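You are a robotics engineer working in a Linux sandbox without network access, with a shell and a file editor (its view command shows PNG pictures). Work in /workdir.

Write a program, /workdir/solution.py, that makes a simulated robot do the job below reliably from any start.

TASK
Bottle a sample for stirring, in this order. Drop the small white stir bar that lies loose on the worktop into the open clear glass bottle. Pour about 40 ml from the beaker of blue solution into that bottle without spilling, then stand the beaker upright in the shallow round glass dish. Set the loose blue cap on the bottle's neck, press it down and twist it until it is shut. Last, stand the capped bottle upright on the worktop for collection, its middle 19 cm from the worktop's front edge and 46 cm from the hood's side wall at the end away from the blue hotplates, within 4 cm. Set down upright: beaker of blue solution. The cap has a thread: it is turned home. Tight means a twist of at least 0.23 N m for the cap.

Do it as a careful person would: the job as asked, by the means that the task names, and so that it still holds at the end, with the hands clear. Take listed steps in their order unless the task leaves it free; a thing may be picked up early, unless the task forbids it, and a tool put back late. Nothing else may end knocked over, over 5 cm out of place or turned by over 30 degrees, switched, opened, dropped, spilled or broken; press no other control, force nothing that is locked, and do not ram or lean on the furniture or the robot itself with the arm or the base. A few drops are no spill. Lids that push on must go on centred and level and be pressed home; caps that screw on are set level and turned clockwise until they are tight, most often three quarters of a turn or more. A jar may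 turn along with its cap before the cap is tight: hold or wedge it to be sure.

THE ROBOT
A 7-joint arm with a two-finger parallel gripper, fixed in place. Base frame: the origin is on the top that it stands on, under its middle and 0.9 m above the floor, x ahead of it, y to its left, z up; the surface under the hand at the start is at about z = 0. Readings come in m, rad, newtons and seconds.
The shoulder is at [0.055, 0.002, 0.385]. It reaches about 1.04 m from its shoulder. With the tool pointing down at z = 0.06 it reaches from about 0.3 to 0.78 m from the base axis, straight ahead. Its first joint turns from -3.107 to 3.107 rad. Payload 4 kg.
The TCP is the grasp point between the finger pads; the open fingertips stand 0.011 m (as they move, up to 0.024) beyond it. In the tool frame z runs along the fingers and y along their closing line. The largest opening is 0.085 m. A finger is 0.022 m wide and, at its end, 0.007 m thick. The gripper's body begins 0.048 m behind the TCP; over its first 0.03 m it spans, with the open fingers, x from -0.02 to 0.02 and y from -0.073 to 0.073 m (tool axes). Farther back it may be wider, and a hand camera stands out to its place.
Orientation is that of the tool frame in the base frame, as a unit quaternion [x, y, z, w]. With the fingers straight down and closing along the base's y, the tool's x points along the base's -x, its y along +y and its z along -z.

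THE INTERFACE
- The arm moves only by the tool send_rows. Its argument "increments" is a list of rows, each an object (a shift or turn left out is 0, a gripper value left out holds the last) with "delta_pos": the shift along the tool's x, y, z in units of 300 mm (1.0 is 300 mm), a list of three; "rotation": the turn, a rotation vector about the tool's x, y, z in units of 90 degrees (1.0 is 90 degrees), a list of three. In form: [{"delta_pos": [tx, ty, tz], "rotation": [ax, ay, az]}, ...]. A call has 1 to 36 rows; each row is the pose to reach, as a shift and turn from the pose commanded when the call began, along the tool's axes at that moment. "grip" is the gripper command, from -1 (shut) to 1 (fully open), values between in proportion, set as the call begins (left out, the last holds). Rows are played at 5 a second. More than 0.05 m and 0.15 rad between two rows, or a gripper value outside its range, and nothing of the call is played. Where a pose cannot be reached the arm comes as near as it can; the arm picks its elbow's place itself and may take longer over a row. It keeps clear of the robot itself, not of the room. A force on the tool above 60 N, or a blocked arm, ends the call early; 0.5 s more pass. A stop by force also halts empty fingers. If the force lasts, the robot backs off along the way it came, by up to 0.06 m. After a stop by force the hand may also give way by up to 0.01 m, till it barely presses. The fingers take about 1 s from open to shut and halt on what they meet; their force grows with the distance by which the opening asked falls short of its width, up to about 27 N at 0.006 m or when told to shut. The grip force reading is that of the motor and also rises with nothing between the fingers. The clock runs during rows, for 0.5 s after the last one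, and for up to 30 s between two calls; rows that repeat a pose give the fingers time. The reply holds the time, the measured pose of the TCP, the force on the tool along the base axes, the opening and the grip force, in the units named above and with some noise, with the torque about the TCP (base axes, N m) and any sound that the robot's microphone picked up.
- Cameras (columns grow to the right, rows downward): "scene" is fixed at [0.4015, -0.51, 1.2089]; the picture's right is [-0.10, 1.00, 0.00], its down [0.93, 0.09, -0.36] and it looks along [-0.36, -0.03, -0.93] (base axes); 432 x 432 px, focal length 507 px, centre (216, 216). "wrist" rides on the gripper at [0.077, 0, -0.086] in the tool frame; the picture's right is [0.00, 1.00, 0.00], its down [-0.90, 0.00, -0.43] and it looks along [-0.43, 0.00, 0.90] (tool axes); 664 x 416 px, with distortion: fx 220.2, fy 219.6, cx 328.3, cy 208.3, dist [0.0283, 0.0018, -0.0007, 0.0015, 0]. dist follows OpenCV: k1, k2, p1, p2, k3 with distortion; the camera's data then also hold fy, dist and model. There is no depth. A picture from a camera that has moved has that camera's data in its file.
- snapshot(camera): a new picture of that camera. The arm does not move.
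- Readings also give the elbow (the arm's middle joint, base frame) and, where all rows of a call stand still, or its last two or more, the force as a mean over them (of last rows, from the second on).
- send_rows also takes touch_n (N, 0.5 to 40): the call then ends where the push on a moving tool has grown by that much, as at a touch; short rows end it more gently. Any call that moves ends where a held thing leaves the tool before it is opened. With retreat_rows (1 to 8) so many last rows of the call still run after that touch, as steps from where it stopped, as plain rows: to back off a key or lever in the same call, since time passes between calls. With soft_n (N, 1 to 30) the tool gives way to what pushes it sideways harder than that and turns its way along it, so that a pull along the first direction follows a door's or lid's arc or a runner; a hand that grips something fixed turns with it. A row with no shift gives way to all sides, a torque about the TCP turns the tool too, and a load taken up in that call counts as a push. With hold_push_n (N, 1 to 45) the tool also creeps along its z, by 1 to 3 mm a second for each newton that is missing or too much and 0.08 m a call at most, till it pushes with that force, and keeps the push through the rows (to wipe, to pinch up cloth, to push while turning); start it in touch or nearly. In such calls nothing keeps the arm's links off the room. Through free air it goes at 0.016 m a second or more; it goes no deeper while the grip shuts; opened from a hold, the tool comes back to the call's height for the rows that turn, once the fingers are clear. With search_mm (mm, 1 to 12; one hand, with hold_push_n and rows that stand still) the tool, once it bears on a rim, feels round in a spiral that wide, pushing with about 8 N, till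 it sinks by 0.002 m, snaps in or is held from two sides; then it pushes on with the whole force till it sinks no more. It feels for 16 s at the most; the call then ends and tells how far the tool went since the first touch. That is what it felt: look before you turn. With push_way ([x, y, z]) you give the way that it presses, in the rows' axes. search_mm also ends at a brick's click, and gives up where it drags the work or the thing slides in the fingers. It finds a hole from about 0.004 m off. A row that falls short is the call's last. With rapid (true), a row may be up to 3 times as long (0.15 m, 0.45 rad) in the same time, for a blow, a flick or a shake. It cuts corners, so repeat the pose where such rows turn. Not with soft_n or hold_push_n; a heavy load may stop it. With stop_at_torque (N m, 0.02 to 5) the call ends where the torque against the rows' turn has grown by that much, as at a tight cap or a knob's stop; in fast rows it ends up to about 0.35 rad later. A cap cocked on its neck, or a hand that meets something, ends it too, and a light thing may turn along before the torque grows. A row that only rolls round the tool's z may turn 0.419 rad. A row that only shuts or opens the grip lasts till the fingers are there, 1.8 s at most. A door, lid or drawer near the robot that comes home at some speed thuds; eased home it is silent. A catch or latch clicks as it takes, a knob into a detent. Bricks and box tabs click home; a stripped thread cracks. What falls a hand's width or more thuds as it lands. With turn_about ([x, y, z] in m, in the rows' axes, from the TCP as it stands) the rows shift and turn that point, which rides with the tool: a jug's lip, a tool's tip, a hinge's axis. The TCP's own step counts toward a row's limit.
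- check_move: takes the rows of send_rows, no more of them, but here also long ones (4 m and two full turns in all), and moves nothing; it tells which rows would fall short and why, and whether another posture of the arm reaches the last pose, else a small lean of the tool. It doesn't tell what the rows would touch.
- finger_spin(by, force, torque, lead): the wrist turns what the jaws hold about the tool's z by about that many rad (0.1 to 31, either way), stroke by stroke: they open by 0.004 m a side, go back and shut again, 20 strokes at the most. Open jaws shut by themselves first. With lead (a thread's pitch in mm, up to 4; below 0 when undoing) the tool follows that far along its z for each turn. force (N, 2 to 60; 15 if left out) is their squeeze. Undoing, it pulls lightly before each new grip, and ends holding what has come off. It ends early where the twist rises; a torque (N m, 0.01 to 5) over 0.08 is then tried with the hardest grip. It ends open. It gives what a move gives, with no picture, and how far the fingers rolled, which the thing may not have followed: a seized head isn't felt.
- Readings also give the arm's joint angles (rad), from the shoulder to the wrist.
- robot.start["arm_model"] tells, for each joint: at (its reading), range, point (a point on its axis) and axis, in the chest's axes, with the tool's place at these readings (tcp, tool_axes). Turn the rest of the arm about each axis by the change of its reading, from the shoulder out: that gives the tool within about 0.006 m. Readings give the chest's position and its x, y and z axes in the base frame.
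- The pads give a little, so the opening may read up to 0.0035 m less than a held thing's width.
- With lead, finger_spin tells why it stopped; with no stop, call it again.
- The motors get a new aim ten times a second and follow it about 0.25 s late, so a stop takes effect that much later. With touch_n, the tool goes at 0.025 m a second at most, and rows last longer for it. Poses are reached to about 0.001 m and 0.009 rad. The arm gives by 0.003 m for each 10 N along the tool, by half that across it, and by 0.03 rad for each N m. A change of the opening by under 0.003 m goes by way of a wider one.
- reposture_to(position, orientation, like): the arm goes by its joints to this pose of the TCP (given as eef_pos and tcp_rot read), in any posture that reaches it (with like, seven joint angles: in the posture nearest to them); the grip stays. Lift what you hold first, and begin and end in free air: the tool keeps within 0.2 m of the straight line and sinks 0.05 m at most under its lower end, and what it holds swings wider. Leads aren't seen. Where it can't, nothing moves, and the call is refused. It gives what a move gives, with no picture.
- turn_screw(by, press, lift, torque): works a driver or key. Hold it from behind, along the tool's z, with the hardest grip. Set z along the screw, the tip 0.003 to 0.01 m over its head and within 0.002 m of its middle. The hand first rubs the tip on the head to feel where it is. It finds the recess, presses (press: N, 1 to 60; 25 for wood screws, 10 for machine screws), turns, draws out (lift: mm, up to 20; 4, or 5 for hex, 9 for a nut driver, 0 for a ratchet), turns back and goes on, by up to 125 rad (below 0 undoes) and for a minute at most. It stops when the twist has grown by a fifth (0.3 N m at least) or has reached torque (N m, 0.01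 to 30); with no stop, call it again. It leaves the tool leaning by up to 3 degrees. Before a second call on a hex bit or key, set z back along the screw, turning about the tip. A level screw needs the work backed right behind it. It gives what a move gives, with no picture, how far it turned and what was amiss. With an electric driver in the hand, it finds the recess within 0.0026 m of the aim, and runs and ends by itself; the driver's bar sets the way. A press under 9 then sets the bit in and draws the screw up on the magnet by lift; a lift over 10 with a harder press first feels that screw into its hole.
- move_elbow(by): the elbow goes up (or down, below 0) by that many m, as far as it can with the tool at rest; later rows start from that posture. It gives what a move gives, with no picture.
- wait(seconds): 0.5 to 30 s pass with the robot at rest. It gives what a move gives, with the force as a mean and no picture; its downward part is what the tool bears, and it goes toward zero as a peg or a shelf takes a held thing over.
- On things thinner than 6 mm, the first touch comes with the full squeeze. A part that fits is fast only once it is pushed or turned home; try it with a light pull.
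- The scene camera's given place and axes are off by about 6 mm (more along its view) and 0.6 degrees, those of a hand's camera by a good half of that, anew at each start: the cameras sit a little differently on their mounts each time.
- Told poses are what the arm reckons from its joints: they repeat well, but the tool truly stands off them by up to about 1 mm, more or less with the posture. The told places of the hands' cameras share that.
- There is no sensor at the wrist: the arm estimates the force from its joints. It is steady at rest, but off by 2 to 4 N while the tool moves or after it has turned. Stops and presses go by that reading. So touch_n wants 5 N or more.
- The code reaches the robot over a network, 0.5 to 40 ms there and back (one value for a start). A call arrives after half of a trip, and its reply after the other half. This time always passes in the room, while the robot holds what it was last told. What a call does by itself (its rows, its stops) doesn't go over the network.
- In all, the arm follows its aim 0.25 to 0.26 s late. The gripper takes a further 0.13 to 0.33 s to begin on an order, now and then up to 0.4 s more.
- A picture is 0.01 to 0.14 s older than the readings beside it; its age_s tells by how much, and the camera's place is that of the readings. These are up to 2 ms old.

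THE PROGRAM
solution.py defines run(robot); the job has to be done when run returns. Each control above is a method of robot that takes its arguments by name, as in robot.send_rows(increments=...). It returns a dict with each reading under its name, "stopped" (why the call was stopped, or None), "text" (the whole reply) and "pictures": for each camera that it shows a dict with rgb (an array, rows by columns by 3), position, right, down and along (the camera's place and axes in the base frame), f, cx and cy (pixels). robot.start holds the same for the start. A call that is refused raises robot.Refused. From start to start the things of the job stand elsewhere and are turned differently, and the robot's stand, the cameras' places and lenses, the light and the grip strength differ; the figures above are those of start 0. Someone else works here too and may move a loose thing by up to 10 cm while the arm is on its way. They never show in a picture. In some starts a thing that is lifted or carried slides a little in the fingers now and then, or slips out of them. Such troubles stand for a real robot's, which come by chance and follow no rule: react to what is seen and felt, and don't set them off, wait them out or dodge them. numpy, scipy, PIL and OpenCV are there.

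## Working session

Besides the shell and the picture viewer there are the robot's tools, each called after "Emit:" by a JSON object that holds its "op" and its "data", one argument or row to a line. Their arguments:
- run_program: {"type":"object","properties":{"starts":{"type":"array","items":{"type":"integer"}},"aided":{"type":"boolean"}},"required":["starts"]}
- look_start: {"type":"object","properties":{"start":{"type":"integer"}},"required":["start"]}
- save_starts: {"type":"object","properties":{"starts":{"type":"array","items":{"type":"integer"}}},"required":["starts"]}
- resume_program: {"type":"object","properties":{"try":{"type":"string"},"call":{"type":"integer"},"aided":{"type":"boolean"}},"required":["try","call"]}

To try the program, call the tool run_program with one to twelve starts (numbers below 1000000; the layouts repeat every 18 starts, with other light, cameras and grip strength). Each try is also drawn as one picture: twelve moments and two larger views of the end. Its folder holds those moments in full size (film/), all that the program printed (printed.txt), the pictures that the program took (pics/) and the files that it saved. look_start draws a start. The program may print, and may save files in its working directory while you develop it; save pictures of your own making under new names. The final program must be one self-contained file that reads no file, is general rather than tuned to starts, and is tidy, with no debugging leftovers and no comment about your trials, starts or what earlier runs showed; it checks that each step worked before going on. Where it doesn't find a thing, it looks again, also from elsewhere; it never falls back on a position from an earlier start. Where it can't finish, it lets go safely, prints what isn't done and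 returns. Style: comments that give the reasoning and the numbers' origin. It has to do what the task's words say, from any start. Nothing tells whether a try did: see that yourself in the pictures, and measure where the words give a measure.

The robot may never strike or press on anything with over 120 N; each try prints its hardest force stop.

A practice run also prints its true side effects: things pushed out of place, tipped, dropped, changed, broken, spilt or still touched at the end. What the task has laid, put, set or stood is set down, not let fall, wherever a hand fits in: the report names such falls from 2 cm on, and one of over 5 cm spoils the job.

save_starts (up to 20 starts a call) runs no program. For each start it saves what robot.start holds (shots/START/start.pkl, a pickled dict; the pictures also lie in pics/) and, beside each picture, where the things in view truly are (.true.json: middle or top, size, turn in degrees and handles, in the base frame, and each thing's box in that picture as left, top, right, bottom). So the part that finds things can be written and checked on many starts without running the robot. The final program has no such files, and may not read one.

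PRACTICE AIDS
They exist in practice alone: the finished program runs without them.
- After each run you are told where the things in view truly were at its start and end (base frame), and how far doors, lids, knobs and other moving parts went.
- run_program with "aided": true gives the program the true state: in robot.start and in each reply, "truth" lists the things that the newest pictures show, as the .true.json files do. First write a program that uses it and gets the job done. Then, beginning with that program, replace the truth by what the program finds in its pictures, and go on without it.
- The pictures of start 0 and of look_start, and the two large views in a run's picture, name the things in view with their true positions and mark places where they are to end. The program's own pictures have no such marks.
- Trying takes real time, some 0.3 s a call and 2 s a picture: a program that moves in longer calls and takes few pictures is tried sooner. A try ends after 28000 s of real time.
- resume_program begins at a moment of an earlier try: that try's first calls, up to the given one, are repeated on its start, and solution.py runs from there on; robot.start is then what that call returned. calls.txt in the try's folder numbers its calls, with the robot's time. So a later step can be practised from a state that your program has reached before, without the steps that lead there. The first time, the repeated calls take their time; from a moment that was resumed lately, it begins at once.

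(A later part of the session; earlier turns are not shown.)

```bash
cd /workdir && awk '/Next: set the cap/{c++} c>=1' runs/048_start342/log.txt | awk '/Next: tighten/{exit} 1' | sed 's/ q \[.*//; s/stopped in row \([0-9]*\): the force.*/TOUCH \1/' | cut -c1-130 | grep -v "CALL plan\|END plan" | awk 'NR<48 || NR>88' | grep -v "^LOOK [0-9]*$" | head -120
```

```text
>> Next: set the cap on the bottle.
CALL approach ['cap']
  328.3 [0.0101, 0.6199, 0.2149] az-0 l0 gap 0.0853 ff 0.1 F [5.8, -1.9, 4.2] Tz -0.4
  329.2 [0.01, 0.6189, 0.2149] az-0 l0 gap 0.0853 ff 0.0 F [4.9, -3.9, 3.7] Tz -0.37
  330.3 [0.01, 0.6189, 0.2149] az-0 l0 gap 0.0663 ff 0.0 F [5.1, -3.8, 3.1] Tz -0.36
CALL undisturbed ['cap']
END undisturbed True 0.6s
  333.0 [0.0103, 0.6184, 0.0857] az0 l0 gap 0.0663 ff 0.0 F [3.8, -2.9, 3.1] Tz -0.36
CALL sight ['cap']
END sight ([0.0099, 0.6194, 0.027], np.float64(0.92)) 0.0s
END approach  4.2s
CALL feel_down [10]
  336.4 [0.0096, 0.6186, 0.0254] az0 l0 gap 0.0663 ff 0.0 F [1.6, -0.5, 1.3] Tz 0.15
END feel_down -0.0005999999999999998 0.0s
  338.2 [0.0096, 0.6187, 0.0257] az0 l0 gap 0.0469 ff 31.1 F [1.7, -0.2, 0.8] Tz 0.17
  340.9 [0.0099, 0.6187, 0.2148] az0 l0 gap 0.0469 ff 31.2 F [0.4, 0.6, 0.5] Tz 0.05
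CALL bring ['bottle']
  343.1 [-0.0381, 0.4973, 0.2159] az0 l0 gap 0.0469 ff 31.8 F [1.7, 0.7, 0.1] Tz 0.03
CALL undisturbed ['bottle']
END undisturbed True 0.4s
END bring  0.4s
  344.5 [-0.0006, 0.4968, 0.2154] az0 l0 gap 0.0469 ff 31.4 F [0.5, -1.3, 1.6] Tz 0.1
  345.8 [-0.001, 0.4961, 0.1716] az0 l0 gap 0.0469 ff 31.7 F [-0.3, 0.9, 1.1] Tz 0.02
CALL feel_down [6, 0.012]
  347.9 [-0.0007, 0.497, 0.1617] az0 l0 gap 0.0469 ff 32.2 F [0.2, -2.3, 0.5] Tz -0.06 TOUCH 8
  348.8 [-0.0008, 0.4969, 0.1647] az0 l0 gap 0.0469 ff 32.2 F [-0.2, -2.3, -2.3] Tz -0.1
  350.0 [-0.0009, 0.4974, 0.1614] az0 l0 gap 0.0469 ff 31.3 F [1.7, 2.0, 1.1] Tz 0.06 TOUCH 4
END feel_down 0.015399999999999997 0.0s
  351.1 [0.0, 0.4965, 0.1679] az0 l0 gap 0.0469 ff 31.4 F [1.7, 1.3, 1.8] Tz -0.03
  352.9 [-0.0001, 0.496, 0.1618] az0 l0 gap 0.0469 ff 31.9 F [0.2, 0.7, -0.4] Tz 0.09 TOUCH 6
  354.0 [0.0006, 0.4972, 0.1669] az-0 l0 gap 0.0469 ff 31.6 F [-0.9, 1.4, -0.8] Tz 0.18
  355.7 [0.0, 0.4979, 0.1616] az-0 l0 gap 0.0469 ff 31.2 F [1.6, -2.4, 0.8] Tz -0.02 TOUCH 6
  356.8 [0.0002, 0.4956, 0.1674] az-0 l0 gap 0.0469 ff 30.7 F [1.8, -3.1, 0.4] Tz -0.09
  358.5 [-0.0001, 0.4961, 0.1615] az-0 l-0 gap 0.0469 ff 31.9 F [-2.1, 2.2, 2.6] Tz 0.09 TOUCH 6
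  359.6 [0.0005, 0.497, 0.1673] az-0 l-0 gap 0.0469 ff 31.9 F [-1.9, 0.3, -0.4] Tz 0.01
  361.2 [0.0011, 0.4975, 0.1619] az0 l0 gap 0.0469 ff 31.2 F [0.1, 0.6, 1.6] Tz 0.07 TOUCH 6
  362.3 [-0.0008, 0.4964, 0.1679] az-0 l0 gap 0.0469 ff 31.9 F [-1.5, 2.7, -0.8] Tz 0.03
  363.8 [-0.0019, 0.4967, 0.1617] az-0 l0 gap 0.0469 ff 31.5 F [2.2, -2.2, 1.2] Tz 0.04 TOUCH 5
  364.9 [0.0014, 0.4955, 0.1678] az0 l-0 gap 0.0469 ff 31.5 F [1.0, -1.5, 0.0] Tz -0.08
  366.7 [0.0014, 0.4959, 0.1617] az0 l-0 gap 0.0469 ff 31.8 F [0.7, 1.4, 2.4] Tz -0.02 TOUCH 6
  367.8 [-0.0005, 0.4981, 0.1674] az-0 l0 gap 0.0469 ff 31.6 F [2.6, 0.2, -1.1] Tz 0.02
  369.4 [-0.0001, 0.4986, 0.1618] az-0 l0 gap 0.0469 ff 31.7 F [-1.3, 0.2, 1.8] Tz 0.08 TOUCH 6
  370.5 [-0.0009, 0.4951, 0.168] az-0 l-0 gap 0.0469 ff 31.7 F [-2.1, 1.0, 0.4] Tz 0.05
  372.2 [-0.0008, 0.4951, 0.1616] az-0 l-0 gap 0.0469 ff 31.6 F [1.0, 2.4, 2.0] Tz 0.05 TOUCH 6
CALL release []
  429.0 [0.0106, 0.6198, 0.0258] az-0 l0 gap 0.066 ff 0.1 F [0.7, 0.7, 0.3] Tz -0.02
  431.7 [0.0112, 0.6197, 0.2152] az-0 l0 gap 0.066 ff 0.1 F [-1.1, 0.8, -1.0] Tz -0.08
END release  0.0s
  432.6 [0.011, 0.6196, 0.215] az-0 l0 gap 0.066 ff 0.0 F [-1.2, 1.0, -1.2] Tz -0.09
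  433.7 [0.011, 0.6196, 0.215] az-0 l0 gap 0.0847 ff 0.0 F [-1.4, 0.6, -1.3] Tz -0.07
END empty_hand  0.1s
  441.5 [0.0022, 0.3379, 0.2468] az90 l15 gap 0.0847 ff 0.2 F [-1.5, 3.9, -7.7] Tz 0.3
  442.4 [0.0031, 0.3381, 0.2468] az90 l15 gap 0.0847 ff 0.1 F [-2.0, 3.0, -6.4] Tz 0.26
  447.6 [0.0918, 0.3156, 0.2526] az20 l20 gap 0.0847 ff 0.1 F [-0.7, -0.5, -3.0] Tz 0.08
  448.4 [0.0928, 0.3155, 0.2526] az20 l20 gap 0.0847 ff 0.0 F [0.7, 1.2, -1.7] Tz 0.08
  451.0 [-0.0945, 0.4686, 0.2324] az30 l20 gap 0.0847 ff 0.0 F [-0.4, 0.7, -1.1] Tz 0.17
  453.4 [0.1307, 0.5224, 0.2534] az40 l20 gap 0.0847 ff 0.1 F [-1.8, 1.6, -4.3] Tz 0.13
  455.5 [-0.0087, 0.6589, 0.2299] az70 l25 gap 0.0847 ff 0.1 F [-3.0, 0.7, -3.3] Tz 0.12
  457.3 [0.0336, 0.7661, 0.2145] az100 l40 gap 0.0847 ff 0.1 F [-2.8, 2.4, -3.9] Tz 0.05
  459.3 [0.2034, 0.7156, 0.2364] az90 l35 gap 0.0847 ff 0.1 F [-2.9, 4.0, -4.1] Tz 0.14
  461.2 [0.2581, 0.6114, 0.2578] az130 l30 gap 0.0847 ff 0.1 F [-3.3, 4.1, -4.1] Tz 0.35
  463.0 [0.1233, 0.5779, 0.2172] az150 l30 gap 0.0847 ff 0.0 F [-2.9, 2.6, -5.9] Tz 0.48
  466.2 [0.3036, 0.4367, 0.2775] az165 l15 gap 0.0847 ff 0.1 F [-3.8, 3.1, -8.3] Tz 0.55
  467.1 [0.3024, 0.4365, 0.276] az165 l15 gap 0.0847 ff 0.1 F [-3.8, 4.7, -8.0] Tz 0.62
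  470.0 [0.2864, 0.2505, 0.2799] az160 l12 gap 0.0847 ff 0.1 F [-2.8, 3.9, -6.0] Tz 0.53
  470.9 [0.2865, 0.25, 0.2798] az160 l12 gap 0.0847 ff 0.1 F [-3.4, 3.0, -6.5] Tz 0.41
  473.2 [0.1364, 0.3906, 0.2193] az180 l25 gap 0.0847 ff 0.0 F [-3.6, 4.2, -5.4] Tz 0.67
FOUND {'beaker': [-0.0525, 0.8021], 'dish': [-0.0496, 0.8003], 'bottle': [0.0001, 0.4975], 'cap': [0.0111, 0.6191]} {'beaker': 148
>> Next: set the cap on the bottle.
CALL approach ['cap']
  500.5 [0.0112, 0.6189, 0.2148] az-0 l0 gap 0.0847 ff 0.1 F [0.0, -0.1, -0.3] Tz 0.11
  501.4 [0.0113, 0.6192, 0.2155] az-0 l-0 gap 0.0847 ff 0.1 F [0.6, 0.9, -2.1] Tz 0.05
  502.7 [0.0115, 0.6193, 0.2147] az-0 l-0 gap 0.066 ff 0.1 F [0.5, -0.6, -1.5] Tz 0.09
CALL undisturbed ['cap']
END undisturbed True 0.5s
  505.3 [0.0113, 0.6201, 0.0862] az-0 l-0 gap 0.066 ff 0.1 F [-0.4, -0.3, -1.0] Tz 0.09
CALL sight ['cap']
END sight ([0.0117, 0.6192, 0.027], np.float64(0.97)) 0.0s
END approach  1.2s
CALL feel_down [10]
  508.7 [0.0119, 0.6203, 0.0258] az-0 l-0 gap 0.066 ff 0.0 F [0.2, 0.1, 1.3] Tz 0.03
END feel_down -0.0001999999999999988 0.0s
  510.7 [0.0118, 0.6202, 0.0258] az-0 l-0 gap 0.0469 ff 31.4 F [0.2, -0.2, 1.3] Tz 0.03
  513.4 [0.0116, 0.6196, 0.2155] az-0 l-0 gap 0.0469 ff 30.6 F [2.0, 0.8, -1.1] Tz -0.12
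CALL bring ['bottle']
  515.8 [-0.0316, 0.4795, 0.2145] az30 l0 gap 0.0469 ff 31.5 F [2.8, 0.1, -1.8] Tz 0.27
CALL undisturbed ['bottle']
END undisturbed True 0.4s
END bring  0.5s
  517.3 [0.0004, 0.4982, 0.2146] az30 l0 gap 0.0469 ff 31.5 F [1.0, 0.4, -1.3] Tz 0.04
  518.6 [-0.0004, 0.498, 0.1707] az30 l0 gap 0.0469 ff 31.6 F [-0.3, 0.1, -2.9] Tz 0.13
CALL feel_down [6, 0.012]
  522.0 [0.0003, 0.4978, 0.1466] az30 l0 gap 0.0469 ff 31.8 F [1.0, 0.3, 1.4] Tz 0.02 TOUCH 14
END feel_down 0.0006000000000000172 0.0s
CALL release []
  523.4 [0.0003, 0.4978, 0.1466] az30 l0 gap 0.066 ff 0.0 F [0.5, 1.2, 0.7] Tz 0.05
  524.9 [0.0001, 0.4982, 0.2147] az30 l0 gap 0.066 ff 0.0 F [1.1, -0.2, -0.3] Tz -0.02
END release  0.0s
```

```bash
cd /workdir; ls; wc -l src/*; cat src/p0_head.py src/p1_kin.py
```

```text
bak
dev
pics
runs
shots
solution.py
src
start0
summ.py
view
   99 src/p0_head.py
  334 src/p1_kin.py
   87 src/p2_view.py
  381 src/p3_find.py
  346 src/p4_hand.py
  496 src/p5_job.py
 1743 total
"""Bottles a sample for stirring in a fume hood.

The stir bar goes into the bottle, 40 ml are poured after it, the beaker is stood in the dish, the cap is
screwed on, and the bottle is stood at its place. All is found with the wrist camera, whose mount is first
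calibrated on the glass rims. Each move is checked against a model of arm, hood and glassware, and each
step by picture or touch. If a step fails, the hand is emptied, all is found anew, and the job goes on.

Lengths are in m and angles in rad, in the hood frame (see Worker). The sizes written here are those of
robot, hood and labware; where anything stands is measured each time.
"""
from collections import namedtuple

import cv2
import numpy as np
from scipy import ndimage, optimize
from scipy.spatial import cKDTree
from scipy.spatial.transform import Rotation

UP = np.array([0.0, 0.0, 1.0])
NOTHING = np.zeros((0, 3))
rad = np.radians

# Room to spare along a way. The arm model is true to 6 mm, so nothing under the least margin is taken;
# beyond the wide one, more is no better.
WIDE_MARGIN, GOOD_MARGIN, LEAST_MARGIN = 0.03, 0.02, 0.008
# The wrist camera's place in the tool frame, from the robot's description.
CAMERA = np.array([0.077, 0.0, -0.086])

# The labware's outer sizes as stacks of cylinders (radius, top). Once it wears its cap, the bottle is 'capped'.
BODIES = {'bottle': [(0.035, 0.095), (0.028, 0.105), (0.021, 0.138)],
          'capped': [(0.035, 0.095), (0.028, 0.105), (0.024, 0.146)],
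          'beaker': [(0.031, 0.077)], 'dish': [(0.044, 0.015)], 'cap': [(0.024, 0.027)], 'bar': [(0.017, 0.01)]}


class Trouble(Exception):
    """A step did not go as planned; the text says what was seen or felt."""


def heading(azimuth):
    return np.array([np.cos(azimuth), np.sin(azimuth), 0.0])


def wrap(angle):
    return (angle + np.pi) % (2 * np.pi) - np.pi


def turn(vector):
    return Rotation.from_rotvec(vector).as_matrix()


def at(xy, z):
    return np.array([xy[0], xy[1], z])


def apart(a, b):
    return np.linalg.norm(np.subtract(a[:2], b[:2]))


def azimuth_of(vector):
    return np.arctan2(vector[1], vector[0])


def tool_axes(azimuth, lean=0.0):
    """Tool frame with a level closing line: the camera's side faces the azimuth,
    and the fingers, from pointing straight down, swing that way by lean."""
    h = heading(azimuth)
    z = np.sin(lean) * h - np.cos(lean) * UP
    x = np.cos(lean) * h + np.sin(lean) * UP
    return np.column_stack([x, np.cross(z, x), z])


def compose(a, b):
    """The pose b, given in the frame a; a pose is (position, axes)."""
    return a[0] + a[1] @ b[0], a[1] @ b[1]


def inverse(pose):
    return -pose[1].T @ pose[0], pose[1].T


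def shifted(pose, by):
    return pose[0] + by, pose[1]


def raised(pose, z):
    return at(pose[0], z), pose[1]


def line(start, end, step=0.03, swing=0.12):
    """Rows from one pose (left out) straight to another."""
    (p0, r0), (p1, r1) = start, end
    rot = Rotation.from_matrix(r0.T @ r1).as_rotvec()
    n = int(max(1, np.ceil(np.linalg.norm(p1 - p0) / step), np.ceil(np.linalg.norm(rot) / swing)))
    return [(p0 + (p1 - p0) * k / n, r0 @ turn(rot * k / n)) for k in range(1, n + 1)]


def polyline(poses, step=0.03, swing=0.12):
    return [row for a, b in zip(poses, poses[1:]) for row in line(a, b, step, swing)]


# ---------------------------------------------------------------- the arm and its room

class Kinematics:
    """The arm model of robot.start in the hood frame, for many postures at once."""

    def __init__(self, start, frame):
        model = start['arm_model']
        chest = frame @ np.array(start['chest axes']).T
        origin = frame @ np.array(start['chest position'])
        self.zero = np.array(model['at'])
        self.limits = np.array(model['range'])
        self.points = np.array(model['point']) @ chest.T + origin
        axes = np.array(model['axis']) @ chest.T
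        self.axes = axes / np.linalg.norm(axes, axis=1, keepdims=True)
        self.cross = [np.cross(np.eye(3), a) for a in self.axes]
        self.tcp = chest @ np.array(model['tcp']) + origin
        self.tool = Rotation.from_matrix(chest @ np.array(model['tool_axes']).T).as_matrix()
        self.frame = frame

    def forward(self, q):
        """TCP, tool axes, joint points and joint axes for each row of q."""
        r = np.tile(np.eye(3), (len(q), 1, 1))
        t = np.zeros((len(q), 3))
        points, axes = [], []
        for i, k in enumerate(self.cross):
            points.append(r @ self.points[i] + t)
            axes.append(r @ self.axes[i])
            a = (q[:, i] - self.zero[i])[:, None, None]
            r = r @ (np.eye(3) + np.sin(a) * k + (1 - np.cos(a)) * (k @ k))
            t = points[-1] - r @ self.points[i]
        return r @ self.tcp + t, r @ self.tool, np.stack(points, 1), np.stack(axes, 1)

    def step(self, q, pose, rounds=2):
        """The least joint motion to a pose, which is how send_rows picks its elbow.
        Returns the postures and how far each missed before the last round."""
        for _ in range(rounds):
            p, r, points, axes = self.forward(q)
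            jac = np.concatenate([np.cross(axes, p[:, None] - points), axes], 2)
            error = np.c_[pose[0] - p, Rotation.from_matrix(pose[1] @ r.transpose(0, 2, 1)).as_rotvec()]
            gram = jac.transpose(0, 2, 1) @ jac + 1e-5 * np.eye(6)
            q = q + np.clip((jac @ np.linalg.solve(gram, error[:, :, None]))[:, :, 0], -0.5, 0.5)
        return q, np.linalg.norm(error[:, :3], axis=1)

    def postures(self, pose):
        """Postures that reach a pose, with the elbow swung round the line from shoulder to wrist."""
        _, _, straight, _ = self.forward(np.zeros((1, 7)))
        base = straight[0] @ self.frame
        shoulder = np.array([base[0, 0], base[0, 1], base[1, 2]])
        upper, fore = base[3, 2] - base[1, 2], base[5, 2] - base[3, 2]
        r = self.frame.T @ pose[1]
        way = self.frame.T @ pose[0] - r[:, 2] * np.linalg.norm(self.tcp - self.points[5]) - shoulder
        d = np.linalg.norm(way)
        if not upper - fore + 0.05 < d < upper + fore - 0.001:
            return np.zeros((0, 7))
        n = way / d
        side = np.cross(UP, n) / np.linalg.norm(np.cross(UP, n))
        along = (upper ** 2 - fore ** 2 + d * d) / (2 * d)
        seeds = []
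        for swivel in rad(np.arange(-90, 91, 10)):
            out = np.cos(swivel) * np.cross(n, side) + np.sin(swivel) * side
            elbow = along * n + np.sqrt(upper ** 2 - along ** 2) * out
            q1, q2 = np.arctan2(elbow[1], elbow[0]), np.arccos(elbow[2] / upper)
            f = Rotation.from_euler('ZY', [q1, q2]).inv().apply((way - elbow) / fore)
            q3, q4 = np.arctan2(-f[1], f[0]), np.arccos(np.clip(f[2], -1, 1))
            m = (turn(UP * q1) @ Rotation.from_euler('YZY', [q2, -q3, q4]).as_matrix()).T @ r @ turn(UP * np.pi)
            q5, q6 = -np.arctan2(m[1, 2], m[0, 2]), np.arccos(np.clip(m[2, 2], -1, 1))
            q7 = -np.arctan2(m[2, 1], -m[2, 0])
            seeds.append([q1, q2, q3, q4, q5, q6, q7])
            seeds.append([q1, q2, q3, q4, wrap(q5 + np.pi), -q6, wrap(q7 + np.pi)])
        q, miss = self.step(np.array(seeds), pose, 5)
        return q[(miss < 1e-3) & (self.slack(q) > 0)]

    def slack(self, q):
        """Angle left to the nearest joint limit. A nearly straight elbow moves
        sluggishly, so its last 0.15 rad count as used up."""
        return np.minimum(np.minimum(q - self.limits[:, 0], self.limits[:, 1] - q).min(1), q[:, 3] - 0.15)


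def finger_tip(gap):
    """How far the tips stand beyond the TCP: the fingers swing on links of 57.5 mm,
    from 11 mm when open to 24 mm when shut."""
    return 0.011 + np.sqrt(0.0575 ** 2 - (gap / 2 - 0.0055) ** 2) - 0.044


def hand_points(gap):
    """Points on the outline of fingers, linkage, body, cameras and wrist (tool frame).
    The description gives the fingers and the body's front; the rest is as pictures of the hand show it."""
    tip, half = finger_tip(gap), gap / 2
    knuckle = 0.062 + 0.011 * gap / 0.085
    outline = [(tip, half + 0.007, 0.011), (tip - 0.02, half + 0.009, 0.011),
               (tip - 0.048, half + 0.031, 0.014), (-0.07, knuckle, 0.02), (-0.092, knuckle, 0.02)]
    points = []
    for a, b in zip(outline, outline[1:]):
        for z, y, x in np.linspace(a, b, 4):
            points += [(i * x, j * y, z) for i in (-1, 0, 1) for j in (-1, 1)]
    points += [(i * 0.011, j * half, tip) for i in (-1, 0, 1) for j in (-1, 1)]
    points += [(i * 0.02, y, -0.05) for i in (-1, 0, 1) for y in np.linspace(-0.04, 0.04, 5)]
    ring = np.linspace(0, 2 * np.pi, 16, endpoint=False)
    for z in np.arange(-0.08, -0.32, -0.02):
        r = 0.04 if z > -0.135 else 0.048
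        points += [(r * np.cos(a), r * np.sin(a), z) for a in ring]
    points += [(x, y, z) for x in (0.06, 0.08, 0.098) for y in (-0.02, 0, 0.02) for z in (-0.075, -0.095, -0.115)]
    points += [(x, y, z) for x in (0.05, 0.078) for y in (-0.048, -0.024, 0, 0.024, 0.048) for z in (-0.135, -0.17)]
    return np.array(points)


def box_distance(p, low, high):
    """Below zero inside the box."""
    out = np.maximum(np.array(low) - p, p - np.array(high))
    return np.linalg.norm(np.maximum(out, 0), axis=-1) + np.minimum(out.max(-1), 0)


class Room:
    """What the arm must keep off: the hood, the robot's own stand and the things on the worktop."""

    def __init__(self, frame):
        self.frame = frame
        # Rough values that only keep the first look round clear; the job uses the measured ones.
        self.front, self.wall = -0.175, 1.07
        self.places = {}
        self.clutter = None

    def furniture(self, p):
        """Distances from the stand's plate, post and camera head, the sash's rail and handle, and two walls.
        The stand's parts are fixed in the base frame, the hood's to the worktop's front edge."""
        base = p @ self.frame
        return np.array([box_distance(base, (-0.095, -0.135, 0), (0.122, 0.217, 0.105)),
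                         np.hypot(base[..., 0] + 0.065, base[..., 1] - 0.17) - 0.03,
                         box_distance(base, (-0.1, 0.125, 0.825), (0.005, 0.21, 0.925)),
                         box_distance(p, (self.front + 0.035, -9, 0.775), (self.front + 0.085, 9, 9)),
                         np.hypot(p[..., 0] - self.front + 0.01, p[..., 2] - 0.805) - 0.014,
                         self.wall - p[..., 1], self.front + 0.68 - p[..., 0]])

    def loose(self, p, skip=()):
        d = np.full(p.shape[:-1], 0.06)
        for name, place in self.places.items():
            if name not in skip:
                for radius, top in BODIES[name]:
                    out, over = np.linalg.norm(p[..., :2] - place[:2], axis=-1) - radius, p[..., 2] - top
                    d = np.minimum(d, np.hypot(np.maximum(out, 0), np.maximum(over, 0))
                                   + np.minimum(np.maximum(out, over), 0))
        if self.clutter is not None:
            d = np.minimum(d, self.clutter.query(p, distance_upper_bound=0.06)[0])
        return d

    def hand(self, poses, gap, skip=(), load=NOTHING):
        """Least distance of the hand and its load from all but the things in skip.
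        Fingers and load may come down to the worktop."""
        outline = np.vstack([hand_points(gap), load])
        p = np.array([outline @ r.T + position for position, r in poses])
        body = p[:, outline[:, 2] < -0.045]
        return min(self.furniture(p).min(), self.loose(p, skip).min(), body[..., 2].min())

    def links(self, joints):
        """Least distance of upper arm, forearm and wrist from the room, indexed [obstacle, posture]."""
        # Balls along the links: from joint, to joint, shares of the way, and the link's radius.
        parts = [(1, 3, np.linspace(0.25, 1, 6), 0.052), (3, 3, [0], 0.066), (3, 5, np.linspace(0, 1, 11), 0.05)]
        p = np.stack([joints[:, a] + s * (joints[:, b] - joints[:, a]) for a, b, ss, _ in parts for s in ss], 1)
        radius = np.array([r for _, _, ss, r in parts for _ in ss])
        # Glassware is up to 0.15 m high near the front and 0.26 m at the back.
        over = p[..., 2] - np.where(p[..., 0] > self.front + 0.55, 0.26, 0.15)
        return (np.concatenate([self.furniture(p), [over]]) - radius).min(2)


class Arm:
    """The robot's controls in the hood frame, with every move checked against the room first."""

    def __init__(self, robot, frame, room):
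        self.robot, self.frame, self.room = robot, frame, room
        self.kin = Kinematics(robot.start, frame)
        self.refused, self.blocks = [], 0
        self.read(robot.start)
        self.aim = self.pose

    def read(self, reply):
        self.reply = reply
        self.pose = (self.frame @ np.array(reply['eef_pos']),
                     self.frame @ Rotation.from_quat(reply['tcp_rot']).as_matrix())
        self.q = np.array(reply['joint angles'])
        self.gap = reply['finger_gap']
        self.force = self.frame @ np.array(reply.get('mean force', reply['contact_force']))
        return reply

    def margins(self, q):
        """How far (m) each posture is from the room. Joint limits count too, 0.1 rad as 1 cm."""
        return np.minimum(self.room.links(self.kin.forward(q)[2]).min(0), self.kin.slack(q) / 10)

    def rate(self, q, rows):
        """Least margin of each starting posture along the rows, and the postures at the end.
        The present posture may be left however tight it is, as long as it gets no tighter."""
        least, excused = np.full(len(q), 0.06), np.full(len(q), np.inf)
        if len(q) == 1 and (q == self.q).all():
            excused = self.margins(self.kin.step(q, self.aim)[0]) - 0.001
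        for pose in rows:
            q, miss = self.kin.step(q, pose)
            margin = self.margins(q)
            excused[margin >= GOOD_MARGIN] = np.inf
            margin = np.where(margin >= excused, np.maximum(margin, 2 * LEAST_MARGIN), margin)
            least = np.min([least, margin, np.where(miss < 0.012, 1, -miss)], 0)
            if least.max() < 0:
                break
        return least, q

    def play(self, rows, **options):
        """Sends poses as rows, 36 to a call in units of 0.3 m and 90 degrees; returns why it stopped, or None."""
        for i in range(0, len(rows), 36):
            part = rows[i:i + 36]
            p0, r0 = self.aim
            increments = [{'delta_pos': (r0.T @ (p - p0) / 0.3).tolist(),
                           'rotation': (Rotation.from_matrix(r0.T @ r).as_rotvec() / (np.pi / 2)).tolist()}
                          for p, r in part]
            stopped = self.read(self.robot.send_rows(increments=increments, **options))['stopped']
            self.aim = self.pose if stopped or 'hold_push_n' in options else part[-1]
            if stopped:
                return stopped
        return None

    def go(self, position, axes=None, step=0.03, swing=0.12, **options):
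        target = (np.array(position, float), self.aim[1] if axes is None else axes)
        return self.play(line(self.aim, target, step, swing) + [target], **options)

    def grip(self, gap):
        self.play([self.aim], grip=float(np.clip(2 * gap / 0.085 - 1, -1, 1)))

    def joint_way(self, q0, q1):
        """Margin of the straight way in joint space, along which reposture_to goes."""
        if any(np.abs(np.r_[q0, q1] - way).max() < 0.3 for way in self.refused):
            return -1.0
        n = int(np.abs(q1 - q0).max() / 0.06) + 3
        p, r, joints, _ = self.kin.forward(np.linspace(q0, q1, n))
        chord = np.linspace(p[0], p[-1], 30)
        # The robot refuses a way that strays 0.2 m from the straight line or sinks 0.05 m under its ends.
        stray = np.linalg.norm(p[:, None] - chord, axis=2).min(1).max()
        if stray > 0.18 or p[:, 2].min() < min(p[0, 2], p[-1, 2]) - 0.04:
            return -1.0
        links, poses = self.room.links(joints), list(zip(p, r))
        least = np.r_[links.min(1), self.room.hand(poses, self.gap) - 0.02]
        first = np.r_[links[:, 0], self.room.hand(poses[:1], self.gap) - 0.02]
        # What is close already may be left, as long as it comes no closer.
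        return np.where(least > first - 0.001, np.maximum(least, GOOD_MARGIN + 0.001), least).min()

    def reposture(self, q):
        """False if the robot finds no way there. A way that failed is not asked for again."""
        (position,), (axes,), _, _ = self.kin.forward(q[None])
        way = np.r_[self.q, q]
        try:
            self.read(self.robot.reposture_to(
                position=(self.frame.T @ position).tolist(),
                orientation=Rotation.from_matrix(self.frame.T @ axes).as_quat().tolist(), like=q.tolist()))
        except self.robot.Refused:
            self.refused.append(way)
            return False
        self.aim = self.pose
        if self.reply['stopped']:
            self.refused.append(way)
            self.blocks += 1
            raise Trouble(f"the arm met something: {self.reply['stopped']}")
        return True

    def route(self, pose, then=()):
        """The best way to a pose in free air from which the rows in then can follow:
        its margin, and the postures to pass by reposture_to (none: straight rows will do)."""
        rows, then = line(self.aim, pose), list(then)
        best = min(self.rate(self.q[None], rows + then)[0][0], self.room.hand(rows, self.gap) - 0.015), []
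        if best[0] >= WIDE_MARGIN:
            return best
        goals = self.kin.postures(pose)
        if not len(goals):
            return best
        margins = np.minimum(self.rate(goals, [pose] + then)[0], WIDE_MARGIN)
        order = [i for i in np.argsort(0.001 * np.abs(goals - self.q).sum(1) - margins) if margins[i] > 0]
        for i in order:
            if margins[i] > best[0] + 0.002:
                margin = min(margins[i], self.joint_way(self.q, goals[i]))
                if margin > best[0] + 0.002:
                    best = margin, [goals[i]]
        if best[0] >= GOOD_MARGIN or not order:
            return best
        for q in self.stretched():
            first = self.joint_way(self.q, q)
            for i in order[:6]:
                if min(first, margins[i]) > best[0] + 0.002:
                    margin = min(first, margins[i], self.joint_way(q, goals[i]))
                    if margin > best[0] + 0.002:
                        best = margin, [q, goals[i]]
        return best

    def stretched(self):
        """Postures over the worktop in which the elbow is low and passes under the sash."""
        return np.vstack([self.kin.postures((np.array([0.02, reach, 0.27]), tool_axes(rad(90), rad(15))))
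                          for reach in (0.7, 0.55)])

    def travel(self, pose, then=()):
        """Goes to a pose in free air; False if there is no safe way."""
        for _ in range(6):
            margin, stops = self.route(pose, then)
            if margin < LEAST_MARGIN:
                break
            if all(self.reposture(q) for q in stops):
                return not self.go(*pose)
        return False

    def is_aloft(self, q):
        """Behind the robot and overhead nothing has been seen. There the arm keeps well above the
        tallest glassware and below the camera head, with the hand clear of its own upper arm."""
        (tcp,), _, (joints,), _ = self.kin.forward(q[None])
        heights = np.r_[joints[3:, 2] - 0.15, tcp[2]]
        own = np.linalg.norm(np.linspace(joints[1], joints[3], 6) - tcp, axis=1).min()
        return self.kin.slack(q[None])[0] > 0.1 and 0.35 < heights.min() and heights.max() < 0.75 and own > 0.17

    def leave_corner(self):
        """The arm may begin wedged under the sash or behind the stand's post. A tree of short random joint
        moves is grown until the worktop can be reached, and the way through it is taken with short cuts."""
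        goals = self.stretched()
        goals = goals[self.margins(goals) >= WIDE_MARGIN]
        rng, ways = np.random.default_rng(len(self.refused)), [[self.q]]
        for _ in range(20000):
            aim = self.q + rng.uniform(-2, 2, 7)
            way = ways[np.abs([way[-1][:4] for way in ways] - aim[:4]).sum(1).argmin()]
            q = way[-1] + np.clip(aim - way[-1], -0.5, 0.5) * rng.random(7) * [1, 1, 1, 1, 0.5, 1, 0]
            if self.is_aloft(q) and self.joint_way(way[-1], q) >= LEAST_MARGIN:
                ways.append(way + [q])
                goal = goals[np.abs(goals - q).sum(1).argmin()]
                if self.joint_way(q, goal) >= LEAST_MARGIN:
                    break
        else:
            raise Trouble('the arm finds no way out of its corner')
        left = ways[-1][1:] + [goal]
        while left:
            far = max(i for i, q in enumerate(left) if i == 0 or self.joint_way(self.q, q) >= GOOD_MARGIN)
            if not self.reposture(left[far]):
                return
            left = left[far + 1:]
```

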